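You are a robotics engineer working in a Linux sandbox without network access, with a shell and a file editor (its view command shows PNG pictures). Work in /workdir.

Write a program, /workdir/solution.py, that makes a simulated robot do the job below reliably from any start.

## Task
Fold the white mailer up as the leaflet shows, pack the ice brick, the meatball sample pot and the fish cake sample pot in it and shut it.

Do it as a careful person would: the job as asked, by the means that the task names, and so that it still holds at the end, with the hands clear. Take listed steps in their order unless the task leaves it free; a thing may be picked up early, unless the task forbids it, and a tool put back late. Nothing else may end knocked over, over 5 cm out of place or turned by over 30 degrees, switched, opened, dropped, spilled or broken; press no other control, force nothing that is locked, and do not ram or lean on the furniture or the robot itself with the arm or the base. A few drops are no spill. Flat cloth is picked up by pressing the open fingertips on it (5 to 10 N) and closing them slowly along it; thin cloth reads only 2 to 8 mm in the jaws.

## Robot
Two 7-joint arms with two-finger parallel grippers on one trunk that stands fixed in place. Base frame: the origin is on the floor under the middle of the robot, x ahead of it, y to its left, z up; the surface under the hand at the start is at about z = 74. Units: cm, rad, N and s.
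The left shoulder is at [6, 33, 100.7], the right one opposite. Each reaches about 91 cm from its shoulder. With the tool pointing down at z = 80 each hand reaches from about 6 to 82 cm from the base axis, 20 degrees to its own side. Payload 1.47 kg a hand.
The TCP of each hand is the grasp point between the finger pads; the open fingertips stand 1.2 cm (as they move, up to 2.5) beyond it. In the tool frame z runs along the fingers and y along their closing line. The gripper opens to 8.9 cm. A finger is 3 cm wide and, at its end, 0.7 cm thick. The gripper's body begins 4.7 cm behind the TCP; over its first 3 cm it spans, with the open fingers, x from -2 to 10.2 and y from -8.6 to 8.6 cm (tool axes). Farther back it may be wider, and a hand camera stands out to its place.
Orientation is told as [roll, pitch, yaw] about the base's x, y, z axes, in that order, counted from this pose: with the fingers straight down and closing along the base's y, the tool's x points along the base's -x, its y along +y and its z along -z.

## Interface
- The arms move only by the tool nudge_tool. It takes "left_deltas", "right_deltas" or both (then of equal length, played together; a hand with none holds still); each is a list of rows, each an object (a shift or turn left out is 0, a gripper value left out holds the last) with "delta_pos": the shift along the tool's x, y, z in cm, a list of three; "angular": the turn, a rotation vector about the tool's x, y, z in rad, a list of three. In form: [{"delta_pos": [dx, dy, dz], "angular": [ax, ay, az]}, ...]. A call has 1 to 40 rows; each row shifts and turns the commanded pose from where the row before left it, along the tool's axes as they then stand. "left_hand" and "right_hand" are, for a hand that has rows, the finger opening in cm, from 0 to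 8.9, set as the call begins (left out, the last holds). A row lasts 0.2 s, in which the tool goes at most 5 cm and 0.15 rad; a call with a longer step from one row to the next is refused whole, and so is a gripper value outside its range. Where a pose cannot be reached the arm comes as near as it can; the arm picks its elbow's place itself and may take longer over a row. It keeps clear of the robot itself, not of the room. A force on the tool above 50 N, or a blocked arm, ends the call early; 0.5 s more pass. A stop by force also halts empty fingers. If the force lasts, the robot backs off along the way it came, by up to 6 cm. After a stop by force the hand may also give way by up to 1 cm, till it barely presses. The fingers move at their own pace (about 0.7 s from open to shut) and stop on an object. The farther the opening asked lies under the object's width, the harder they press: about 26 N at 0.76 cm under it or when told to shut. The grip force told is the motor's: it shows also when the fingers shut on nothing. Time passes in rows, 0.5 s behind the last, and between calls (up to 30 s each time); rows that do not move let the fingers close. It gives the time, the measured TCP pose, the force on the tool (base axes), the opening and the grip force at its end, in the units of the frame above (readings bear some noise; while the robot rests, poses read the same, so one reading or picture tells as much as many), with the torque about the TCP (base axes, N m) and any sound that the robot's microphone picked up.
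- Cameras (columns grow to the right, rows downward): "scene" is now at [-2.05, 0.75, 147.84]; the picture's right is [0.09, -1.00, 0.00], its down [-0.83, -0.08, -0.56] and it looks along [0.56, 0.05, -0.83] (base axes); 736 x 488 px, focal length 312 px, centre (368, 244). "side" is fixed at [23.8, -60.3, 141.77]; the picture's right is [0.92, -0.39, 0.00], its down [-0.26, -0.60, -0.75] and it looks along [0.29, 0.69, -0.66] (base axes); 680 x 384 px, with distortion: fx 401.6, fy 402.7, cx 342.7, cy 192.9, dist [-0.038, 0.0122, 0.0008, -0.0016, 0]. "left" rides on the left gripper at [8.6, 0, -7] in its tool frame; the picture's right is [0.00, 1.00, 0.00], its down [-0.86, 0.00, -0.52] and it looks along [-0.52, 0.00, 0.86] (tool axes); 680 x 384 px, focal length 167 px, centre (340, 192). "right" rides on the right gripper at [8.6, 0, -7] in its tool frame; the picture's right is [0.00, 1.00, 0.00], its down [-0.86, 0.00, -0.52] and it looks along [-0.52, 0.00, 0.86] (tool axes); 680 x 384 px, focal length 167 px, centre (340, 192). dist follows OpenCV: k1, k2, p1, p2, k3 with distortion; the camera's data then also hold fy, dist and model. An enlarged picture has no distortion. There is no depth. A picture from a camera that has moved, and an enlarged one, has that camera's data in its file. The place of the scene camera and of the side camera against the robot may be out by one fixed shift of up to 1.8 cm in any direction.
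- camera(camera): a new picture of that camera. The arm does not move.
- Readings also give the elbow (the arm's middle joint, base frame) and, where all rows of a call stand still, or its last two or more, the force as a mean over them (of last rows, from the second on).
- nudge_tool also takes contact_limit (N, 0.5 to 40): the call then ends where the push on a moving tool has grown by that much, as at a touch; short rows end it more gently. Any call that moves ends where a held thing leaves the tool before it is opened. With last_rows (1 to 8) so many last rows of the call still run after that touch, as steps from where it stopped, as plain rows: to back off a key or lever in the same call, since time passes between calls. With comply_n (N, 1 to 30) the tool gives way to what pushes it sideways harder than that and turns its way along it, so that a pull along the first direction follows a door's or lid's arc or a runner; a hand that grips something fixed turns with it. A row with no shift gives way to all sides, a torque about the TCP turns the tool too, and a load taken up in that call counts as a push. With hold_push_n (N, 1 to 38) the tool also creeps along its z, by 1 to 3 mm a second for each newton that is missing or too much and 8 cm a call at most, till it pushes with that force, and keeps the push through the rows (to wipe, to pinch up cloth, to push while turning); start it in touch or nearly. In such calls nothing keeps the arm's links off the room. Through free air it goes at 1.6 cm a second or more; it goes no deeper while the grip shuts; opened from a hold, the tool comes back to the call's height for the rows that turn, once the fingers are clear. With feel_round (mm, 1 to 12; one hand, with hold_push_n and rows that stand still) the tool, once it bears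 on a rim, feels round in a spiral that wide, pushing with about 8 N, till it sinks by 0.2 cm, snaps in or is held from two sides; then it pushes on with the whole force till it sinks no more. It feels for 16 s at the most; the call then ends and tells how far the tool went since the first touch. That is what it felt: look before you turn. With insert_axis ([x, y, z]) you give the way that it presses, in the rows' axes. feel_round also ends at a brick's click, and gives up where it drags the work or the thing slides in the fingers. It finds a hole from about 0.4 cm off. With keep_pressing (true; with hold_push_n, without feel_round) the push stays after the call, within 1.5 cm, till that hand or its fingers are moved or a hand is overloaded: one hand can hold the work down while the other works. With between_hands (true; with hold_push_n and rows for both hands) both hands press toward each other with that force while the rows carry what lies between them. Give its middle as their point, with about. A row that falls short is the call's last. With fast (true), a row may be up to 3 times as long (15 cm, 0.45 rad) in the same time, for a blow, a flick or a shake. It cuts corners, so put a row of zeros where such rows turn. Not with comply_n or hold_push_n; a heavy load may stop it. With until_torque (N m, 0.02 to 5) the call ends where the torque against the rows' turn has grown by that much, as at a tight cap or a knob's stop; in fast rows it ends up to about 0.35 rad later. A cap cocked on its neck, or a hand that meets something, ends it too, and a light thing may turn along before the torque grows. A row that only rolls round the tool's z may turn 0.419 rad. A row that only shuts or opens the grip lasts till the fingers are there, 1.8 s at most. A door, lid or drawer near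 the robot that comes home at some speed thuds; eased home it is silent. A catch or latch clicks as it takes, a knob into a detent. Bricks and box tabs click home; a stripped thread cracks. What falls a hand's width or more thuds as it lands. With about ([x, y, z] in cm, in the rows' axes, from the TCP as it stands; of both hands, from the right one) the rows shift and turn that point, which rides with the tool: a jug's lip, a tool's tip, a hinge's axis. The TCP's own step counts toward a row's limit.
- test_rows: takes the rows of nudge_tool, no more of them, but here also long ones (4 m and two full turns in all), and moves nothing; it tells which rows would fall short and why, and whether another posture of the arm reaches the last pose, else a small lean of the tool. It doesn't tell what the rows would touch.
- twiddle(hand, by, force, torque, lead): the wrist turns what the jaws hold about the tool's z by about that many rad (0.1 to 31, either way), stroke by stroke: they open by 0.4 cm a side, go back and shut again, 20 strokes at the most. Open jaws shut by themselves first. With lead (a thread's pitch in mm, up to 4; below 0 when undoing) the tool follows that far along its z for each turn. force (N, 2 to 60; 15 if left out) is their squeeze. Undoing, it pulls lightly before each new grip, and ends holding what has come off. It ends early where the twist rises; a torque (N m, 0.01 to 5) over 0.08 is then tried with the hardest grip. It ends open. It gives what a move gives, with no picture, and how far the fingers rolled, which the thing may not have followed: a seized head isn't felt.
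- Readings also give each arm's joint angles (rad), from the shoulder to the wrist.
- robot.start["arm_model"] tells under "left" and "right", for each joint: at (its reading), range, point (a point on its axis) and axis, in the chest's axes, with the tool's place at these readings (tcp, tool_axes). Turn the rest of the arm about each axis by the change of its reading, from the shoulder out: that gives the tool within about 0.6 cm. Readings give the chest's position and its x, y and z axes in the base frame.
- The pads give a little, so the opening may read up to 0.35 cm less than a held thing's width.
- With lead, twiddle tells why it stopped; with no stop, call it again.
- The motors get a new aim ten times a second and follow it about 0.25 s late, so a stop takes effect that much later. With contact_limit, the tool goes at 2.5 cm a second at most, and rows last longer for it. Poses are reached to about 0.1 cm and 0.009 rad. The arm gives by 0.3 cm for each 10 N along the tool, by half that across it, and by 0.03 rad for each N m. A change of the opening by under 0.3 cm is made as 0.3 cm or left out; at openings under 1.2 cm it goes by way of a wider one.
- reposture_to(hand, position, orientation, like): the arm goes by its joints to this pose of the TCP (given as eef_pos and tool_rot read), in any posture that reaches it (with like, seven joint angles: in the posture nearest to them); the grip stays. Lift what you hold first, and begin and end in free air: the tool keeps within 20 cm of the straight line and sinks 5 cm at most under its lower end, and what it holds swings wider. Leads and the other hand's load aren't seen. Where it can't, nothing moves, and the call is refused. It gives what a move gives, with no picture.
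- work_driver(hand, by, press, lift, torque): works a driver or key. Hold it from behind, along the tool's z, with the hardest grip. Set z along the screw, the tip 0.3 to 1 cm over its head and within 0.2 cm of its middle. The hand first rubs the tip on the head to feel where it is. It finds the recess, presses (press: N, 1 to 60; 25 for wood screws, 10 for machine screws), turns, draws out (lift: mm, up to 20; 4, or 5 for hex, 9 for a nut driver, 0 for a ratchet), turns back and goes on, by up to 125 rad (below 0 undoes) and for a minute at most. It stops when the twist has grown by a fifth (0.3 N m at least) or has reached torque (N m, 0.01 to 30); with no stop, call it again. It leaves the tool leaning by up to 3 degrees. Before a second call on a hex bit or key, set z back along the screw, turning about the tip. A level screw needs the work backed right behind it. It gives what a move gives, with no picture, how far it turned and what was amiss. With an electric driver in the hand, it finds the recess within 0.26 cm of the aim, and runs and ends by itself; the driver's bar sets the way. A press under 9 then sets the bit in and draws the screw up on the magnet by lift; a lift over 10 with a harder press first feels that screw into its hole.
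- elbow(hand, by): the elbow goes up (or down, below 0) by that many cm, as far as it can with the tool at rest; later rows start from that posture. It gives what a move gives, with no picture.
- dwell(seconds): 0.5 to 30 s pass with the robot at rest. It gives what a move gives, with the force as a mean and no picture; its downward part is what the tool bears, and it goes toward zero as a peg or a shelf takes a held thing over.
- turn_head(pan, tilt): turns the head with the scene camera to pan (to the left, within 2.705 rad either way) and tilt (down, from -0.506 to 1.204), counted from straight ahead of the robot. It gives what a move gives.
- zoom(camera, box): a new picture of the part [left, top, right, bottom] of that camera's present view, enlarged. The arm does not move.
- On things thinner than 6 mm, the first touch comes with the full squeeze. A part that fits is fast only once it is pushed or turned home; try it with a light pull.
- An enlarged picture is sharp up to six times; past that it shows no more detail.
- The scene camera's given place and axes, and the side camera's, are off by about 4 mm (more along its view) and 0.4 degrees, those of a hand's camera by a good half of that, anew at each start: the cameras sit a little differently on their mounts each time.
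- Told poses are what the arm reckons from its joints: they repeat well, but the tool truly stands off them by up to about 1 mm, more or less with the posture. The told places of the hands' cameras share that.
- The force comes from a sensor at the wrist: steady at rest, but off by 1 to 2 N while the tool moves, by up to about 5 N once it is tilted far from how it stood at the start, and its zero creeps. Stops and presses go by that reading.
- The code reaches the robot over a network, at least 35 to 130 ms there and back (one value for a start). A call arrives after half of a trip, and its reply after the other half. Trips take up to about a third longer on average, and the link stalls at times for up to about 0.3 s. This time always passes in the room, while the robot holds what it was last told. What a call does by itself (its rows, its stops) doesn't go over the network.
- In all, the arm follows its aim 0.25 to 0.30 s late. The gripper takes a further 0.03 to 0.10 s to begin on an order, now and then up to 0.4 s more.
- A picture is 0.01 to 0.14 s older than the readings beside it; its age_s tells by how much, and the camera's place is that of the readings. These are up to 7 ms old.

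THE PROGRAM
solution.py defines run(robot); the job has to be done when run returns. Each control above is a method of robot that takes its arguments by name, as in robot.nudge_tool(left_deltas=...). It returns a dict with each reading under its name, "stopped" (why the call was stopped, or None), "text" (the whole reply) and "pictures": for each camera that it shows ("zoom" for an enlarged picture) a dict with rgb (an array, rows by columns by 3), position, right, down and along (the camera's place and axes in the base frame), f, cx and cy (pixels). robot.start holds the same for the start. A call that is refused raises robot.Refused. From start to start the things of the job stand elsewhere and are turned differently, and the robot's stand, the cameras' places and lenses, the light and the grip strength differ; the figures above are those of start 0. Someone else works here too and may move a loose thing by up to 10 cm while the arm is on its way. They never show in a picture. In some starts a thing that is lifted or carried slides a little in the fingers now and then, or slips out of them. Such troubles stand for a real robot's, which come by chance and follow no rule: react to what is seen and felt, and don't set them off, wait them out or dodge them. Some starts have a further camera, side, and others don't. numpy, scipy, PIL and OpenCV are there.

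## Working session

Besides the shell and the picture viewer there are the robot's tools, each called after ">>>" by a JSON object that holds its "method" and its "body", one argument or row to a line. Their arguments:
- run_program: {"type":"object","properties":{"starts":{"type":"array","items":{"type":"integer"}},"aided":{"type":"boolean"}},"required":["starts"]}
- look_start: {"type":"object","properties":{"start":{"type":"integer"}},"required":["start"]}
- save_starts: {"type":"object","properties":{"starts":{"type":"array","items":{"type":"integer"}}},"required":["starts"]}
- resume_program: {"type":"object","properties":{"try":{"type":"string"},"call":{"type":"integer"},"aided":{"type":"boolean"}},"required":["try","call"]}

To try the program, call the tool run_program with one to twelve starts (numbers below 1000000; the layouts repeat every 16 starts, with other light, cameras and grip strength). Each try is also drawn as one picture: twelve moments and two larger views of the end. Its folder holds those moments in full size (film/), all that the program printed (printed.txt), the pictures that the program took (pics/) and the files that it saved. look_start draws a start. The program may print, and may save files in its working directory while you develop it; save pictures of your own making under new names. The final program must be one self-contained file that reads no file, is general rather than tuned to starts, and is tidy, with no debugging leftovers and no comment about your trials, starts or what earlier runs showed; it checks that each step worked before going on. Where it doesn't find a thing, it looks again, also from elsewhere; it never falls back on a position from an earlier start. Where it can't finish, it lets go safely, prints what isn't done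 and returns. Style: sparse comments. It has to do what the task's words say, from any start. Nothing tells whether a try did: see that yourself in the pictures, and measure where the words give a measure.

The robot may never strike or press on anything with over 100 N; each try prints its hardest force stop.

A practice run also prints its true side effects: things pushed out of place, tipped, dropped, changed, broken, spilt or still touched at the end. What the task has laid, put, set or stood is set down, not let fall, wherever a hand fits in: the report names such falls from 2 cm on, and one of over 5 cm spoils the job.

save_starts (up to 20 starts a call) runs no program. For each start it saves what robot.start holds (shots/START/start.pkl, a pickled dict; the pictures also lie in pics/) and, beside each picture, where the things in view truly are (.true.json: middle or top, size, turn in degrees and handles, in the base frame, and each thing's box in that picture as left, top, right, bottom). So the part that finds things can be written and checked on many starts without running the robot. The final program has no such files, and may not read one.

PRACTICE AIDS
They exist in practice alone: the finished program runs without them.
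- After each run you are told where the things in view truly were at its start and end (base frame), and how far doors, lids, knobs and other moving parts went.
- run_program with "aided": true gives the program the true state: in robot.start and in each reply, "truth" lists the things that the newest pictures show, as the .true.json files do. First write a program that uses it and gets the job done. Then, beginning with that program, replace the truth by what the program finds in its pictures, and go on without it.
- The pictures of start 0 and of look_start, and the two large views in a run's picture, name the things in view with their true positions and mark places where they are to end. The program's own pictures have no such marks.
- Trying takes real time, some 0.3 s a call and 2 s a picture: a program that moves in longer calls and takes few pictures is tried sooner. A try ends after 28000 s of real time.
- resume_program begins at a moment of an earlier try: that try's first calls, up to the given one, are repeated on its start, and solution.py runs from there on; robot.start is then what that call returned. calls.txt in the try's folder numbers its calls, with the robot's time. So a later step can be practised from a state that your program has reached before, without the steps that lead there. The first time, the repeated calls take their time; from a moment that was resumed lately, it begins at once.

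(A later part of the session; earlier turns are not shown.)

```bash
cd /workdir && ls && wc -l src/* dev/* 2>/dev/null | tail -40 && cat src/a_motion.py
```

```text
__pycache__
dev
pics
runs
shots
solution.py
src
start0
  217 src/a_motion.py
  300 src/c_fold.py
   55 src/d_pack.py
  125 src/e_shut.py
   55 src/z_dev.py
   33 dev/e1.py
   17 dev/e10.py
   21 dev/e2.py
   29 dev/e3.py
   25 dev/e4.py
   27 dev/e5.py
   23 dev/e6.py
   32 dev/e7.py
   22 dev/e8.py
   32 dev/e9.py
   35 dev/f1.py
   38 dev/f2.py
   17 dev/f3.py
   13 dev/f4.py
   44 dev/g1.py
   13 dev/geo.py
   16 dev/grect.py
   37 dev/ik.py
    9 dev/lay.py
    2 dev/lg.sh
   84 dev/lib0.py
   13 dev/mk.sh
   11 dev/mont.py
    3 dev/q.sh
   22 dev/rect.py
 1370 total
"""Folds a roll-end mailer, packs it and shuts it. Units: cm, N, degrees unless named otherwise."""
import re

import numpy as np
import cv2
from scipy import ndimage, optimize
from scipy.spatial.transform import Rotation

UP = np.array([0., 0., 1.])
AHEAD = np.array([1., 0., 0.])
DOWN = np.diag([-1., 1., -1.])
STIFFNESS = 22.  # of the arm, N/cm
TIP = 2.43      # shut fingertips beyond the TCP
CARD = 0.28


class Trouble(Exception):
    pass


class Slipped(Trouble):
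    pass


def sin(a):
    return np.sin(np.radians(a))


def cos(a):
    return np.cos(np.radians(a))


def wrap(a, low=-180):
    return (a - low) % 360 + low


def heading(d):
    return np.degrees(np.arctan2(d[1], d[0]))


def unit(v):
    return np.asarray(v, float) / np.linalg.norm(v)


def turn(vector):
    return Rotation.from_rotvec(vector, degrees=True).as_matrix()


def reach(width):
    """How far the fingertips stand beyond the TCP at this opening."""
    return np.sqrt(5.5 ** 2 - (width / 2 - 0.9) ** 2) - 2.99


# A pose is [x, y, z of the shut fingertips, yaw, lean about x, lean about y].
def axes(pose):
    return turn([pose[4], pose[5], 0]) @ turn([0, 0, pose[3]]) @ DOWN


def as_pose(point, rot, at, near_yaw):
    axis = np.cross(rot[:, 2], UP)
    lean = axis / max(np.linalg.norm(axis), 1e-9) * np.degrees(np.arccos(np.clip(-rot[2, 2], -1, 1)))
    yaw = wrap(heading(-(turn(-lean) @ rot)[:, 0]), near_yaw - 180)
    return np.r_[point - rot @ np.subtract(at, (0, 0, TIP)), yaw, lean[:2]]


def tcp(pose):
    return pose[:3] - TIP * axes(pose)[:, 2]


def shifted(pose, by):
    return pose + np.r_[by, 0, 0, 0]


class Frame:
    """Mailer axes: u along the long walls, v toward the lid, w up from the table."""

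    def __init__(self, x, y, z, yaw):
        self.origin = np.array([x, y, z], float)
        self.yaw = yaw
        self.axes = turn([0, 0, yaw])
        self.u, self.v = self.axes[:, 0], self.axes[:, 1]

    def __call__(self, u, v, w=0.):
        return self.origin + self.axes @ [u, v, w]

    def local(self, point):
        return (np.asarray(point) - self.origin) @ self.axes


class Hand:
    def __init__(self, arms, name, side):
        self.arms, self.name, self.side = arms, name, side
        self.shoulder = np.array([6, 33 * side, 100.7])
        self.goal = self.rest = np.array([0, 0, 0, 150. * side, 0, 0])
        self.zero = np.zeros(3)

    def read(self, what):
        return np.array(self.arms.last[f'{self.name}_{what}'])

    @property
    def load(self):
        return self.read('contact_force') - self.zero

    def tare(self):
        self.zero = self.read('contact_force')

    @property
    def width(self):
        return float(self.read('width'))

    def measured(self):
        rot = Rotation.from_euler('xyz', self.read('tool_rot')).as_matrix() @ DOWN
        return as_pose(self.read('eef_pos'), rot, (0, 0, 0), self.goal[3])

    def pose(self, point, camera, lean=(0, 0, 0), at=(0, 0, TIP), roll=0):
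        """The pose that puts the tool's point `at` on `point`, with the hand camera on the side
        `camera`, the wrist leaning toward `lean` by that vector's length, and a roll about the tool's x."""
        yaw = self.side * wrap(self.side * (heading(camera) - 180), -30)
        rot = axes(np.r_[0, 0, 0, yaw, np.cross(UP, lean)[:2]]) @ turn([roll, 0, 0])
        return as_pose(point, rot, at, yaw)

    def press(self, way, newtons, travel):
        """Creeps along `way` till it pushes with that force. Returns False if nothing is met."""
        gone = 0.
        while gone < travel:
            missing = newtons + self.load @ way
            if abs(missing) < 0.6 + 0.08 * newtons:
                return True
            step = np.clip(missing / STIFFNESS, -0.5, 0.6) + 0.1 * (missing > newtons - 0.6)
            self.by(way * step, step=0.3, settle=2)
            gone += max(step, 0.05)
        return False

    def go(self, *poses, **options):
        return self.arms.move({self: poses}, **options)

    def by(self, *shifts, **options):
        return self.go(*[shifted(self.goal, s) for s in np.cumsum(shifts, axis=0)], **options)

    def home(self):
        """Goes by the joints to an upright posture beside the work, with the wrist in mid range."""
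        self.goal = np.array([38, 38 * self.side, self.arms.table + 28, 150 * self.side, 0, 0], float)
        self.arms.note(self.arms.robot.reposture_to(
            hand=self.name, position=tcp(self.goal).tolist(), orientation=[0, 0, float(np.radians(self.goal[3]))],
            like=[-0.15, -0.35, 0, 2.1, 0, 1.4, -0.6]))

    def grip(self, width, rows=4):
        return self.go(self.goal, width=width, settle=rows - 1)


class Arms:
    def __init__(self, robot):
        self.robot = robot
        self.last = dict(robot.start)
        self.table = 74.
        self.left, self.right = Hand(self, 'left', 1), Hand(self, 'right', -1)
        self.hands = (self.left, self.right)
        for hand in self.hands:
            hand.goal = hand.measured()

    def on(self, side):
        return self.left if side > 0 else self.right

    def note(self, reply):
        self.last.update(reply)
        return reply

    def dwell(self, seconds):
        self.note(self.robot.dwell(seconds=seconds))

    def move(self, paths, step=4.5, width=None, settle=0, carrying=False, **options):
        """Plays the hands' paths together, in rows of at most `step`."""
        poses = interpolate(paths, step, settle)
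        while len(next(iter(poses.values()))):
            call = {f'{hand.name}_deltas': rows([hand.goal] + path[:40]) for hand, path in poses.items()}
            if width is not None:
                call.update({f'{hand.name}_hand': float(width) for hand in paths})
                width = None
            reply = self.note(self.robot.nudge_tool(**call, **options))
            why = reply['stopped'] or next((line for line in reply['text'].split('\n') if 'as far as' in line), None)
            if not why:
                for hand, path in poses.items():
                    hand.goal = hand.measured() if 'hold_push_n' in options else path[:40][-1]
                poses = {hand: path[40:] for hand, path in poses.items()}
                continue
            goals = {hand: hand.goal for hand in self.hands}
            for hand in self.hands:
                hand.goal = hand.measured()
            if 'left the tool' not in why:
                raise Trouble(f'a move ended early: {why}')
            if carrying:
                raise Slipped(why)
            print('resumed', why[:40])
            # Card that was touched by both fingers counts as held: go on from where the call ended.
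            done = max(int(re.search(r'row (\d+)', why).group(1)) - 1, 0)
            poses = interpolate({hand: poses[hand][done:] if hand in poses else [goals[hand]] for hand in self.hands}, 4.5, 0)


def interpolate(paths, step, settle):
    poses = {hand: [hand.goal] for hand in paths}
    for i in range(max(map(len, paths.values()))):
        legs = {hand: (poses[hand][-1], path[min(i, len(path) - 1)]) for hand, path in paths.items()}
        count = 1
        for a, b in legs.values():
            swing = np.linalg.norm(b[4:] - a[4:])
            count = max(count, (np.linalg.norm(b[:3] - a[:3]) + 0.043 * swing) / step,
                        (abs(b[3] - a[3]) + swing) / min(8.3, 2 + 4 * step))
        count = int(np.ceil(count - 1e-6))
        for hand, (a, b) in legs.items():
            poses[hand] += [a + (b - a) * k / count for k in range(1, count + 1)]
    return {hand: path[1:] + path[-1:] * settle for hand, path in poses.items()}


def rows(poses):
    return [{'delta_pos': ((tcp(b) - tcp(a)) @ axes(a)).tolist(),
             'angular': Rotation.from_matrix(axes(a).T @ axes(b)).as_rotvec().tolist()}
            for a, b in zip(poses, poses[1:])]
```

```bash
cd /workdir && cat src/c_fold.py
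```

```text
def bear_down(hand, newtons):
    """Presses straight down from the hand's pose of first touch."""
    # The arm gives outward under load, so the push is aimed toward the shoulder.
    way = -UP - 0.47 * unit((hand.rest[:3] - hand.shoulder) * [1, 1, 0])
    hand.go(hand.rest, shifted(hand.rest, way * newtons / STIFFNESS), step=0.6, settle=2)
    for _ in range(5):
        load = hand.load
        if abs(load[2] - newtons) < 3 and np.hypot(*load[:2]) < 2.5:
            return
        hand.by(way * np.clip((newtons - load[2]) / 17, -0.8, 0.8) + load * [1, 1, 0] / STIFFNESS, step=0.6, settle=2)
    if load[2] < newtons / 2:
        raise Trouble('the mailer was not felt under the fingers')


def hold_down(hand, point, camera, lean=(0, 0, 0), newtons=28):
    """Presses the shut fingertips on the card at `point`."""
    hand.rest = hand.pose(point + UP * (0.1 + 0.5 * sin(np.linalg.norm(lean))), camera, lean)
    hand.go(shifted(hand.rest, UP), step=2, settle=2)
    hand.tare()
    bear_down(hand, newtons)


def let_go(hand):
    hand.go(hand.rest, shifted(hand.rest, UP * 1.5), step=0.7)


def pinch_front(hand, box, s):
    """Takes the front wall between the fingers, which stands it upright, and bears down on it."""
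    hand.rest = hand.pose(box(s * 5.5, -5.15, 1.2), box.u * s)
    hand.go(hand.pose(box(s * 14, -8, 16), box.u * s), shifted(hand.rest, UP * 8 - box.v), width=5)
    hand.go(shifted(hand.rest, -box.v * 0.6), step=2.5)
    hand.go(hand.rest, width=2.5, step=0.3)
    hand.grip(0)
    hand.tare()
    bear_down(hand, 15)


def release_front(hand, box, s):
    hand.go(hand.rest, step=0.5)
    hand.grip(4.5)
    hand.by(-box.v * 0.5, UP * 8)
    hand.go(hand.pose(box(s * 22, -6, 20), -box.v))


def tilted(pose, pivot, vector):
    rot = turn(vector)
    return as_pose(pivot + rot @ (pose[:3] - pivot), rot @ axes(pose), (0, 0, TIP), pose[3])


def sweep(pose, start, end):
    return [pose(a) for a in np.linspace(start, end, int(abs(end - start) / 10) + 2)]


def between(a, b, part):
    return Frame(*(a.origin + (b.origin - a.origin) * part), a.yaw + wrap(b.yaw - a.yaw) * part)


def drag_blank(arms, box, goal):
    """Slides the flat blank under a fingertip of each hand."""
    across = turn([0, 0, -box.yaw - wrap(goal.yaw - box.yaw) / 2]) @ [0, 1, 0]

    def pose(hand, frame, height):
        out = frame.axes @ across * hand.side
        return hand.pose(frame(0, 3, CARD + height) + out * 9.5, np.cross(out, UP) * hand.side, out * 12 - AHEAD * 8)

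    arms.move({hand: [pose(hand, box, 12), pose(hand, box, 1.2)] for hand in arms.hands}, width=0, settle=2)
    sunk = {}
    for hand in arms.hands:
        hand.tare()
        hand.by(UP * -0.7, step=0.4)
        if not hand.press(-UP, 6, 1.5):
            raise Trouble('the blank was not felt')
        sunk[hand] = hand.goal - pose(hand, box, 0)
    sh(arms, 'pressed')
    frames = [between(box, goal, k) for k in np.linspace(0, 1, 10)]
    arms.move({hand: [pose(hand, frame, 0) + sunk[hand] for frame in frames] for hand in arms.hands}, step=1.2, settle=1)
    sh(arms, 'dragged')
    arms.move({hand: [pose(hand, goal, 1), pose(hand, goal, 12)] for hand in arms.hands}, step=2.5)


SPREAD = 5.0


def get_under(hand, hinge, out, length, top, side):
    """Gets a fingertip under a flat flap whose free edge lies `length` from `hinge` along `out`.
    One finger lifts the edge by friction, then the other slides in below it."""
    lifter = (-1.5, side * (SPREAD / 2 + 0.4), reach(SPREAD))
    roll = -side * 20

    def pose(radius, height, skew, lean, roll):
        face = turn([0, 0, side * skew]) @ out
        point = hinge + out * np.sqrt(radius ** 2 - height ** 2) + UP * height + np.cross(out, UP) * lifter[1]
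        return hand.pose(point, face, face * lean, lifter, roll)

    hand.go(pose(length + 1.5, 4, -4, 0, 0), width=SPREAD)
    hand.go(pose(length + 0.8, 0.6, -4, 0, 0), step=2, settle=2)
    hand.tare()
    hand.by(UP * -0.6, step=0.3)
    if not hand.press(-UP, 4, 1):
        raise Trouble('the table was not felt')
    hand.by(UP * (hand.measured()[2] + 0.07 - hand.goal[2]), -out * 0.5, step=0.3, settle=2)
    if not hand.press(-out, 4.5, 2):
        raise Trouble('the edge of the tuck flap was not felt')
    offset = hand.goal - pose(length, 0, -4, 0, 0)
    sh(hand.arms, 'edge %s %s' % (offset[:3], hand.measured()[:3] - hand.goal[:3]))
    steps = [(0, 0.1, -5, 0, 0), (0.02, 0.25, -6, 0, roll / 4), (0.05, 0.5, -8, 0, roll / 2), (0.08, 0.75, -10, 0, roll * 0.75),
             (0.1, 1, -10, 0, roll), (0.05, 1, 6, 0, roll), (0.05, 1, 6, 30, roll)]
    hand.go(*[pose(length - less, part * top, *rest) + offset for less, part, *rest in steps], step=0.7)
    sh(hand.arms, 'walk')


def pusher(hand, hinge, out, width, side):
    """Poses that put the corner of one fingertip on the outside of a flap standing at an angle."""
    face = turn([0, 0, side * 6]) @ out
    finger = -side * (width / 2 + 0.4)

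    def pose(angle, radius=4.6):
        point = hinge + UP * CARD / 2 + (out * cos(angle) + UP * sin(angle)) * radius \
            + (out * sin(angle) - UP * cos(angle)) * CARD / 2 + np.cross(out, UP) * finger
        lean = min(35, 170 - angle, 20 * point[2] - 20 * hinge[2] - 10)
        return hand.pose(point, face, face * lean, (-1.5, finger, reach(width)))
    return pose


def raise_back_wall(arms, box):
    """Lifts the lid by its far edge, which folds the back wall up."""
    m = np.sign(box.v[1])
    hand, holder = arms.on(m), arms.on(-m)
    v, away = box.v, box.u * m
    arms.move({hand: [hand.pose(box(0, 27, 12), v)], holder: [holder.pose(box(0, -6, 12), away, -v * 50)]}, width=0)
    hold_down(holder, box(0, -3, CARD), away, -v * 50)
    get_under(hand, box(0, 5.15), v, 19.85, 4, m)
    arc = pusher(hand, box(0, 5.15), v, SPREAD, m)
    hand.go(arc(11, 18.3), arc(30, 18.3), arc(45, 18.1), arc(60, 17.5), arc(75, 12), arc(82, 7), *sweep(arc, 88, 132), step=0.9)
    sh(arms, '132')
    hand.go(*sweep(arc, 132, 50), step=1.5)
    let_go(holder)


def overfold_back_wall(arms, box, overfold):
    """Card springs back by two fifths, so the wall is folded far past upright and held there."""
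    m = np.sign(box.v[1])
    hand, holder = arms.on(m), arms.on(-m)
    arc = pusher(hand, box(0, 5.15), box.v, SPREAD, m)
    hold_down(holder, box(0, -8, CARD), box.u * m, -box.v * 50)
    hand.go(*sweep(arc, 55, overfold), step=0.9)
    arms.dwell(10)
    sh(arms, 'dwelt')
    hand.go(*sweep(arc, overfold, 60), step=1.2)
    let_go(holder)
    sh(arms, 'free')


def fold_front_wall(arms, box, back, overfold):
    """Tips the mailer back by its lid to get a finger under the front wall, and overfolds that."""
    m = np.sign(box.v[1])
    hand, holder = arms.on(-m), arms.on(m)
    v, away = box.v, box.u * m

    def top(angle, radius=17.3):
        return holder.pose(box(0, 5.15 + radius * cos(angle), radius * sin(angle)), away, v * (90 - angle))

    def arc(angle):
        radius = np.interp(angle, (22, 60, 120), (3.4, 3.9, 4.3))
        point = box(-3.5 * m, -5.15 - radius * cos(angle) - sin(angle) * CARD / 2, radius * sin(angle) + (1 - cos(angle)) * CARD / 2)
        return hand.pose(point, away, -v * np.interp(angle, (60, 120), (47, 42)), (0, -m * 0.4, TIP))

    arms.move({holder: [shifted(holder.goal, v * 6 + UP * 4), holder.pose(box(0, 16, 27), away)],
               hand: [shifted(hand.goal, -v * 8 + UP * 4), shifted(arc(22), -v * 6 + UP * 3)]})
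    holder.go(top(back, 25), top(back), width=7, step=2.5)
    holder.grip(0)
    holder.go(*[top(a) for a in np.linspace(back, 59, 5)], step=1.2)
    sh(arms, 'tip')
    hand.go(shifted(arc(22), -v * 4), arc(22), step=2)
    sh(arms, 'under')
    holder.grip(6)
    holder.go(top(65, 23), holder.pose(box(5.5 * m, -1, 24), away), step=3)
    holder.go(holder.pose(box(5.5 * m, -0.3, 8), away), width=0)
    holder.go(holder.pose(box(5.5 * m, 0.6, 2), away), step=2)
    hold_down(holder, box(5.5 * m, 0.8, CARD), away)
    sh(arms, 'hold')
    hand.go(*sweep(arc, 22, overfold), step=0.9)
    sh(arms, 'over')
    arms.dwell(8)
    sh(arms, 'dwelt')
    hand.go(*sweep(arc, overfold, 60), step=1.2)
    let_go(holder)
    arms.move({holder: [holder.pose(box(5.5 * m, -1, 10), away), holder.pose(box(5.5 * m, -1, 26), away)],
               hand: [shifted(hand.goal, -v * 8 + UP * 6)]})
    sh(arms, 'free')
    holder.home()


def carry_by_front(hand, box, goal):
    """Slides the mailer to `goal` by its front wall."""
    def grasp(frame, lift=0):
        return hand.pose(frame(0, -5.65, 2 + lift), -frame.u * hand.side, -frame.v * 14)

    hand.go(grasp(box, 8), width=5)
    hand.go(grasp(box), step=2)
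    hand.grip(0)
    hand.go(*[grasp(between(box, goal, k)) for k in np.linspace(0, 1, 10)], step=1.5)
    hand.grip(4)
    hand.by(UP * 8)
    hand.home()


def fold_ear(hand, box, s, t, wall):
    """Pushes an ear round its upright crease, low down, with the wrist out to the side."""
    out, back = box.u * s, box.v * t
    root = box(s * 9, t * (5.15 + 1.1 * cos(wall)), 1.2)

    def pose(angle, off=0.):
        along = out * cos(angle) - back * sin(angle)
        normal = out * sin(angle) + back * cos(angle)
        corner = np.interp(angle, (85, 95), (-1.5, 1.5))
        point = root + along * np.interp(angle, (85, 95), (3.7, 2.9)) + normal * (CARD / 2 + off) - back * corner
        return hand.pose(point + out * 0.26 - UP * 0.3, -box.v, out * 50)

    hand.go(shifted(pose(0, 2.2), out * 4 + UP * 2), pose(0, 2.2), step=3, width=0)
    hand.go(*sweep(pose, 0, 85), *sweep(pose, 95, 141), step=0.9)
    sh(hand.arms, 'ear')
    hand.arms.dwell(8)
    hand.go(*sweep(pose, 141, 95), shifted(pose(95), out * 3), shifted(pose(95), out * 8 + UP * 2), step=1.2)
    sh(hand.arms, 'rel')


def erect_back(hand, box, s):
    """Pushes the top of the lid forward, which stands the back wall up."""
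    def pose(angle, radius=18.):
        return hand.pose(box(s * 5, 5.75 + radius * cos(angle), radius * sin(angle)), box.u * s, box.u * s * 30)

    hand.go(hand.pose(box(s * 20, 6, 25), box.u * s, box.u * s * 30), pose(64, 25), width=0)
    hand.go(*sweep(pose, 64, 93), pose(84), pose(84, 24), step=2)
    hand.go(hand.pose(box(s * 22, 0, 22), -box.v))
    sh(hand.arms, 'erect')


def raiser(hand, box, s):
    """Poses of the hand whose inner finger lifts a side flap from below."""
    def pose(angle, width=0):
        point = box(s * (9.33 + 9.5 * cos(angle) + sin(angle) * CARD / 2), ROLL_AT, 9.5 * sin(angle))
        lean = np.interp(angle, (45, 90), (50, 0))
        return hand.pose(point, -box.v, box.u * s * lean, (0, s * (width / 2 + 0.4), reach(width)))
    return pose


ROLL_AT = -0.8


def raise_side(hand, holder, box, s, far):
    """The holder tilts the mailer about its other side, so that a finger gets under this side's flap."""
    out, raising = box.u * s, raiser(hand, box, s)
    hand.go(shifted(raising(7), out * 5 + UP * 6), width=0)
    holder.go(holder.rest, tilted(holder.rest, box(-s * far, 0), -box.v * s * np.degrees(3 / (20.4 + far))), step=0.7)
    sh(hand.arms, 'tilt')
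    hand.go(shifted(raising(7), out * 3), raising(7), step=1.5)
    holder.go(holder.rest, step=0.5, settle=2)
    bear_down(holder, 15)
    sh(hand.arms, 'down')
    hand.go(*sweep(raising, 7, 90), *sweep(raising, 90, 35), step=1.3)
    hand.by(out * 4, out * 2 + UP * 12)
    sh(hand.arms, 'raised')


def roll_side(hand, box, s):
    """Rolls a raised side flap over the ears and presses its tab into the slot. Tells whether it clicked."""
    out, raising = box.u * s, raiser(hand, box, s)

    def rolling(angle, width):
        pivot, radius = (9.33, 4.2) if angle <= 90 else (8.65, np.interp(angle, (90, 110, 140, 160), (3.5, 3.5, 4.2, 4.55)))
        u = pivot - radius * sin(angle) + cos(angle) * CARD / 2 + np.interp(angle, (70, 110), (0.4, 0))
        w = 5.45 + radius * cos(angle) + sin(angle) * CARD / 2
        return hand.pose(box(s * (u + width / 2), ROLL_AT, w), -box.v, at=(0, 0, reach(width)))

    hand.go(shifted(raising(28), out * 5 + UP * 8), shifted(raising(28), out * 4), width=0)
    hand.go(*sweep(raising, 28, 55), step=1.3)
    hand.grip(5)
    hand.go(*[raising(a, 5) for a in (70, 80, 88)], rolling(0, 5), step=1.2)
    sh(hand.arms, 'r0')
    hand.go(*[rolling(a, 5) for a in range(15, 126, 14)], step=0.8)
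    sh(hand.arms, 'r113')
    for angle, width in ((128, 4.8), (140, 4.2), (152, 3.4), (164, 2.5), (174, 1.7)):
        hand.go(rolling(angle, width + 0.5), step=0.7)
        hand.go(rolling(angle, width), width=width, step=0.7, settle=1)
        sh(hand.arms, f'r{angle} {hand.width}', ('BW', 'RIW', 'RWT', 'LIW', 'LWT'))
    hand.go(hand.pose(box(s * 8.85, ROLL_AT, 0.8), -box.v), step=0.5)
    hand.grip(0)
    sh(hand.arms, f'pinch {hand.width}')
    hand.grip(3)
    hand.by(UP * 7)
    hand.go(hand.pose(box(s * 8.9, ROLL_AT, 6.6), -box.v), width=0, step=0.4, settle=2)
    hand.tare()
    hand.by(UP * -0.8, step=0.4)
    hand.press(-UP, 10, 1)
    sh(hand.arms, 'press')
    hand.by(UP * 3, out * 8 + UP * 8)
    sh(hand.arms, 'free')
```

```bash
cd /workdir && cat src/d_pack.py src/e_shut.py src/z_dev.py dev/g1.py dev/mk.sh dev/q.sh
```

```text
def grasp_pose(hand, thing, centre, camera, lean=0, ahead=0):
    """The pose that holds `thing` by the upper half of its sides when it stands at `centre`."""
    point = centre + unit(camera) * ahead + UP * (1.0 + 1.2 * sin(lean))
    return hand.pose(point, camera, unit(camera) * lean, (0, 0, reach(thing.width)))


def take(hand, thing, grasp):
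    hand.go(shifted(grasp, UP * 8), width=min(thing.width + 2.6, 8.9))
    hand.go(grasp, step=2)
    hand.grip(thing.width - 0.8, 5)
    if abs(hand.width - thing.width) > 0.5:
        raise Slipped(f'the {thing.name} is not between the fingers')


def set_down(hand, thing, pose):
    hand.go(shifted(pose, UP * 0.5), step=1.2, settle=2, carrying=True)
    hand.tare()
    hand.by(UP * -0.4, step=0.3, carrying=True)
    hand.press(-UP, 2.5, 1)
    hand.grip(thing.width + 0.7)


class Thing:
    def __init__(self, name, width, length, height):
        self.name, self.width, self.length, self.height = name, width, length, height


BRICK = Thing('ice brick', 5.2, 7.5, 2.0)
MEATBALL = Thing('meatball sample pot', 4.6, 4.6, 2.2)
FISH_CAKE = Thing('fish cake sample pot', 4.6, 4.6, 2.2)
# Where each thing is lowered and where it is then slid to (u, v), the hand's lean, and its grip ahead of the middle.
BERTHS = {BRICK: ((-3.2, 0.4), (-4.1, 0.4), 0, 1.5),
          MEATBALL: ((2.6, 1.5), (1.9, 2.4), 22, 0),
          FISH_CAKE: ((4.1, -2.1), (4.2, -1.5), 0, 0)}


def pack(hand, thing, box, centre, camera):
    lowered, final, lean, ahead = BERTHS[thing]
    grasp = grasp_pose(hand, thing, centre, camera, lean, ahead)
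    take(hand, thing, grasp)

    def over(place, height):
        return grasp_pose(hand, thing, box(*place, CARD + height), -box.v, lean, ahead)

    s = hand.side
    hand.go(shifted(grasp, UP * 3.5), over((s * 19, -2), 3.5), over((s * 15, -2), 7), over((lowered[0], -1.5), 7),
            over(lowered, 5), step=3, carrying=True)
    hand.go(over(lowered, 0.5), step=1.5, carrying=True)
    sh(hand.arms, 'lowered')
    set_down(hand, thing, over(final, 0))
    sh(hand.arms, 'set')
    hand.go(over(final, 3), step=1.5)
    hand.go(over((final[0], -1.5), 9), hand.pose(box(s * 22, -4, 20), -box.v))


LID_HINGE = (5.15, 5.44)
LID = 9.96


def level_pose(hand, box, point, roll=0):
    """The hand lies level and points in from its own side, the camera up or rolled toward the front."""
    out = box.u * hand.side
    return hand.pose(point, -out * cos(roll) - box.v * sin(roll), out * 90)


def pinch_level(hand, box, point, roll):
    out = box.u * hand.side
    hand.rest = level_pose(hand, box, point, roll)
    hand.go(shifted(hand.rest, out * 14 + UP * 6), shifted(hand.rest, out * 9), width=5)
    hand.go(hand.rest, step=2)
    hand.grip(0)
    hand.go(shifted(hand.rest, UP * -0.4), step=0.4)
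    sh(hand.arms, f'pinched {hand.width}')


def release_level(hand, box):
    hand.go(hand.rest, step=0.4)
    hand.grip(2.5)
    hand.by(box.u * hand.side * 10, step=2.5)


def fold_tuck(hand, box, overfold):
    out = box.u * hand.side

    def pose(angle, off=0.):
        along = UP * cos(angle) - box.v * sin(angle)
        normal = box.v * cos(angle) + UP * sin(angle)
        corner = np.interp(angle, (85, 95), (1.5, -1.5))
        point = box(hand.side * 2, 5.15, 5.44 + LID) + along * np.interp(angle, (85, 95), (3.9, 3.1)) + normal * (CARD / 2 + off)
        return hand.pose(point, -box.v, out * 15, (corner, 0, TIP))

    hand.go(shifted(pose(0, 2), out * 14 + UP * 5), shifted(pose(0, 2), UP * 4), width=0)
    hand.go(pose(0, 2), step=2)
    hand.go(*sweep(pose, 0, 85), *sweep(pose, 95, overfold), step=0.9)
    sh(hand.arms, 'tuck')
    hand.arms.dwell(8)
    hand.go(*sweep(pose, overfold, 95), shifted(pose(95), UP * 5), step=1.2)
    hand.by(out * 18)
    sh(hand.arms, 'rel')


def fold_wing(hand, box, overfold):
    out = box.u * hand.side

    def pose(angle, off=0.):
        along = out * cos(angle) - box.v * sin(angle)
        normal = out * sin(angle) + box.v * cos(angle)
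        corner = np.interp(angle, (85, 95), (0.4, -0.4))
        point = box(hand.side * 8.17, 5.15, 11.3) + along * 3.4 + normal * (CARD / 2 + off) + box.v * corner
        return level_pose(hand, box, point)

    hand.go(shifted(pose(0, 2), out * 12 + UP * 6), shifted(pose(0, 2), out * 5), width=0)
    hand.go(pose(0, 2), step=2)
    hand.go(*sweep(pose, 0, overfold), step=0.9)
    sh(hand.arms, 'wing')
    hand.arms.dwell(8)
    sh(hand.arms, 'dwelt')
    hand.go(*sweep(pose, overfold, 90), shifted(pose(90), out * 9), step=1.2)
    sh(hand.arms, 'rel')


def fold_lid_flaps(arms, box):
    left, right = arms.left, arms.right
    pinch_level(right, box, box(-6.2, 5.15, 11.5), 0)
    fold_tuck(left, box, 130)
    fold_wing(left, box, 148)
    pinch_level(left, box, box(5.2, 5.15 - 2.7 * sin(80), 5.44 + LID + 2.7 * cos(80)), 80)
    release_level(right, box)
    fold_wing(right, box, 148)
    release_level(left, box)
    sh(arms, 'flaps')


def shut_lid(hand, holder, box):
    """One finger brings the lid down while the other tips the tuck flap in behind the front wall."""
    def on_lid(lid, radius, off=CARD / 2):
        return box(0, *LID_HINGE) + (UP * cos(lid) - box.v * sin(lid)) * radius + (box.v * cos(lid) + UP * sin(lid)) * off

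    def on_tuck(lid, tuck):
        a = lid + tuck
        return on_lid(lid, LID, 0) + (UP * cos(a) - box.v * sin(a)) * 3 + (box.v * cos(a) + UP * sin(a)) * CARD / 2

    def pose(lid, width, lean=0., off=CARD / 2):
        rear = width / 2 + np.interp(lid - lean, (85, 95), (0, 0.4))
        return hand.pose(on_lid(lid, 6, off), box.u * hand.side, -box.v * lean, (0, -hand.side * rear, reach(width)))

    def straddle(lid, tuck):
        line = on_tuck(lid, tuck) - on_lid(lid, 6)
        return np.linalg.norm(line), -np.degrees(np.arcsin(unit(line)[2]))

    out = box.u * holder.side
    holder.go(holder.pose(box(holder.side * 16, -3, 14), -box.v, out * 35), width=0)
    hold_down(holder, box(holder.side * 9.05, -3, 5.6) - UP * 0.15, -box.v, out * 35, 18)
    sh(hand.arms, 'hold')
    hand.go(shifted(pose(0, 8.9, 0, 1.5), box.u * hand.side * 12 + UP * 9), shifted(pose(0, 8.9, 0, 1.5), UP * 7), width=8.9)
    hand.go(pose(0, 8.9, 0, 1.5), step=2)
    for lid in (15, 25, 35, 45):
        hand.go(pose(lid, 8.9, -10 * lid / 45), step=0.8)
        sh(hand.arms, f'lid {lid}')
    for tuck in (60, 80, 95, 109):
        width, lean = straddle(45, tuck)
        hand.go(pose(45, width, lean), width=width, step=0.5, settle=2)
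        sh(hand.arms, f'tuck {tuck} {width:.1f} {lean:.0f}')
    for lid in (52, 58, 63, 68):
        hand.go(pose(lid, *straddle(lid, 109)), step=0.6)
        sh(hand.arms, f'lid {lid}')
    snap(hand.arms, box(0, 0, 6), hand.name, 150)
    for width in (5.5, 7):
        hand.go(pose(68, width, 10), width=width, step=0.6)
    sh(hand.arms, 'opened')
    for lid in (75, 82, 87, 90, 92):
        hand.go(pose(lid, 7, 0), step=0.5, settle=1)
        sh(hand.arms, f'lid {lid}')
    hand.by(UP * 8)
    sh(hand.arms, 'released')
    hand.arms.dwell(10)
    sh(hand.arms, 'later')
    snap(hand.arms, box(0, 0, 6), hand.name, 150)


import builtins,pickle,traceback
np.set_printoptions(precision=2,suppress=True,linewidth=200)
_log=open('log.txt','w')
def print(*a,**k):
    builtins.print(*a,file=_log,**k);_log.flush()
T={}
_note=Arms.note
CALLS=[BASE-1]
STATES={}
def _n(self,r):
    CALLS[0]+=1
    for t in r.get('truth',None) or []:
        if isinstance(t,dict): T[t['name'].replace('white mailer ','')]=dict(t,call=CALLS[0])
    tx=r.get('text','')
    ex=[l for l in tx.split('\n') if 'sound' in l or 'heard' in l or 'click' in l]
    if ex: print('NOTE',ex)
    return _note(self,r)
Arms.note=_n
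def true_frame():
    m=T['white mailer'];return Frame(m['centre'][0],m['centre'][1],74.,m['yaw'])
def short(k): return ''.join(w[0] for w in k.split()).upper() if k!='lid' else 'lid'
def sh(A,tag='',only=None):
    m=T['white mailer']
    print(CALLS[0],tag,'L',A.left.read('contact_force').round(1),'R',A.right.read('contact_force').round(1),m['centre'],m['yaw'],m.get('tilt'),' '.join('%s=%.0f'%(short(k),v['now']) for k,v in sorted(T.items()) if 'now' in v and abs(v['now'])>.6 and v['call']==CALLS[0] and (only is None or short(k) in only)))
_pics={}
def snap(A,P,c='side',w=90):
    if c not in _pics or c!='side': _pics[c]=A.note(A.robot.camera(camera=c))['pictures'][c]
    p=_pics[c]
    d=np.array(P)-p['position'];x=p['cx']+p['f']*(d@p['right'])/(d@p['along']);y=p['cy']+p['f']*(d@p['down'])/(d@p['along'])
    H,W=p['rgb'].shape[:2];h=w*H/W
    x=np.clip(x,w,W-w);y=np.clip(y,h,H-h)
    return A.note(A.robot.zoom(camera=c,box=[int(x-w),int(y-h),int(x+w),int(y+h)]))
def keep(A):
    STATES[CALLS[0]]=pickle.dumps(([(h.goal,h.rest,h.zero) for h in A.hands],T,{k:v for k,v in vars(A).items() if k not in('robot','last','left','right','hands')}))
class Spy:
    def __init__(s,r): s.r=r;s.A=None
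    def __getattr__(s,k):
        f=getattr(s.r,k)
        if k in('start','Refused'): return f
        def g(**kw):
            keep(s.A);return f(**kw)
        return g
def run(robot):
    spy=Spy(robot);A=spy.A=Arms(spy)
    if STATE:
        hs,t,extra=pickle.loads(STATE);T.update(t);vars(A).update(extra)
        for h,(g,r,z) in zip(A.hands,hs): h.goal=g;h.rest=r;h.zero=z
    A.note(robot.start)
    try: main(A)
    except Trouble as e: print('TROUBLE',e);sh(A)
    except Exception: print(traceback.format_exc())

    keep(A);pickle.dump(STATES,open('state.pkl','wb'))
def item(t):
    m=T[t.name];return np.array([*m['centre'][:2],74.]),m['yaw']
def cam_for(t):
    c,y=item(t)
    if t is not BRICK: return AHEAD
    d=turn([0,0,y+BRICK_AXIS])@AHEAD
    return d if d[0]>0 else -d
def park(A,t,to):
    c,_=item(t);h=A.on(c[1]);cam=cam_for(t);g=grasp_pose(h,t,c,cam);take(h,t,g);sh(A,f'took {h.width}')
    e=grasp_pose(h,t,np.array([*to,74.]),AHEAD)
    h.go(shifted(g,UP*3.5),shifted(e,UP*3.5),step=3,carrying=True);set_down(h,t,e);h.by(UP*8);h.home();print(item(t))
BRICK_AXIS=90
def walls(A):
    B=true_frame();raise_back_wall(A,B);aim=149
    for _ in range(3):
        overfold_back_wall(A,true_frame(),aim);a=T['back wall']['now']
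        if a>=85: break
        aim+=(86.5-a)*1.9
    B=true_frame();fold_front_wall(A,B,T['back wall']["now"],136)
    B=true_frame();carry_by_front(A.on(-B.v[1]),B,Frame(44,0,74,90));sh(A,'turned')
def sides(A):
    L,R=A.left,A.right
    B=true_frame();u,v=B.u,B.v
    pinch_front(R,B,-1);sh(A,'held')
    L.go(L.pose(B(20,0,14),-v,u*50));fold_ear(L,B,1,1,80);fold_ear(L,B,1,-1,90);L.go(L.pose(B(22,0,20),-v))
    release_front(R,B,-1);B=true_frame();pinch_front(L,B,1)
    R.go(R.pose(B(-20,0,14),-v,-u*50));fold_ear(R,B,-1,1,80);fold_ear(R,B,-1,-1,90)
    raise_side(R,L,B,-1,20.4);erect_back(R,B,-1);roll_side(R,B,-1)
    release_front(L,B,1);B=true_frame();pinch_front(R,B,-1)
    raise_side(L,R,B,1,9.47);roll_side(L,B,1);release_front(R,B,-1);sh(A,'sides')
def packing(A):
    for t in (BRICK,MEATBALL,FISH_CAKE):
        A.note(A.robot.camera(camera='scene'))
        c,_=item(t);B=true_frame();pack(A.on(c[1]),t,B,c,cam_for(t));sh(A,'packed')
        print([(B.local(T[k.name]['centre']),T[k.name]['yaw']) for k in BERTHS])
def main(A):
    L,R=A.left,A.right
    L.home();R.home()
    print(T['ice brick'])
    park(A,BRICK,(50,-43));park(A,MEATBALL,(58,38));park(A,FISH_CAKE,(36,44))
    drag_blank(A,true_frame(),Frame(44,0,74,0));L.home();R.home();sh(A,'O2')
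    walls(A);sides(A);packing(A)
def main(A):
    walls(A);sides(A);packing(A)
#!/bin/bash
# mk.sh main [try call]
cd /workdir
( cat src/[a-y]_*.py; python3 - "$2" "$3" <<'P'
import sys,glob,pickle
st=None;n=int(sys.argv[2] or 0)
if sys.argv[1]:
    f=glob.glob(f'/workdir/runs/{sys.argv[1]}*/state.pkl')
    if f: st=pickle.load(open(f[0],'rb')).get(n)
    if st is None: print('no state',file=sys.stderr)
print(f'\nBASE={n}\nSTATE={st!r}')
P
cat src/z_dev.py dev/$1.py ) > solution.py; python3 -m py_compile solution.py; rm -f /tmp/a.png
#!/bin/bash
/workdir/dev/lg.sh ${1:-60} | sed -e 's/ [LR][BF]E=-1\b//g' -e 's/, 74\.[12]\]/]/' -e "s/  */ /g" -e "s/ [LR][IO]W=[12]\b//g" -e "s/ [LR]WT=[12]\b//g"; [ -n "$2" ] && python3 /workdir/dev/mont.py last 'pics/*zoom.png' $2 ${3:-0.65} 2>/dev/null
true
```

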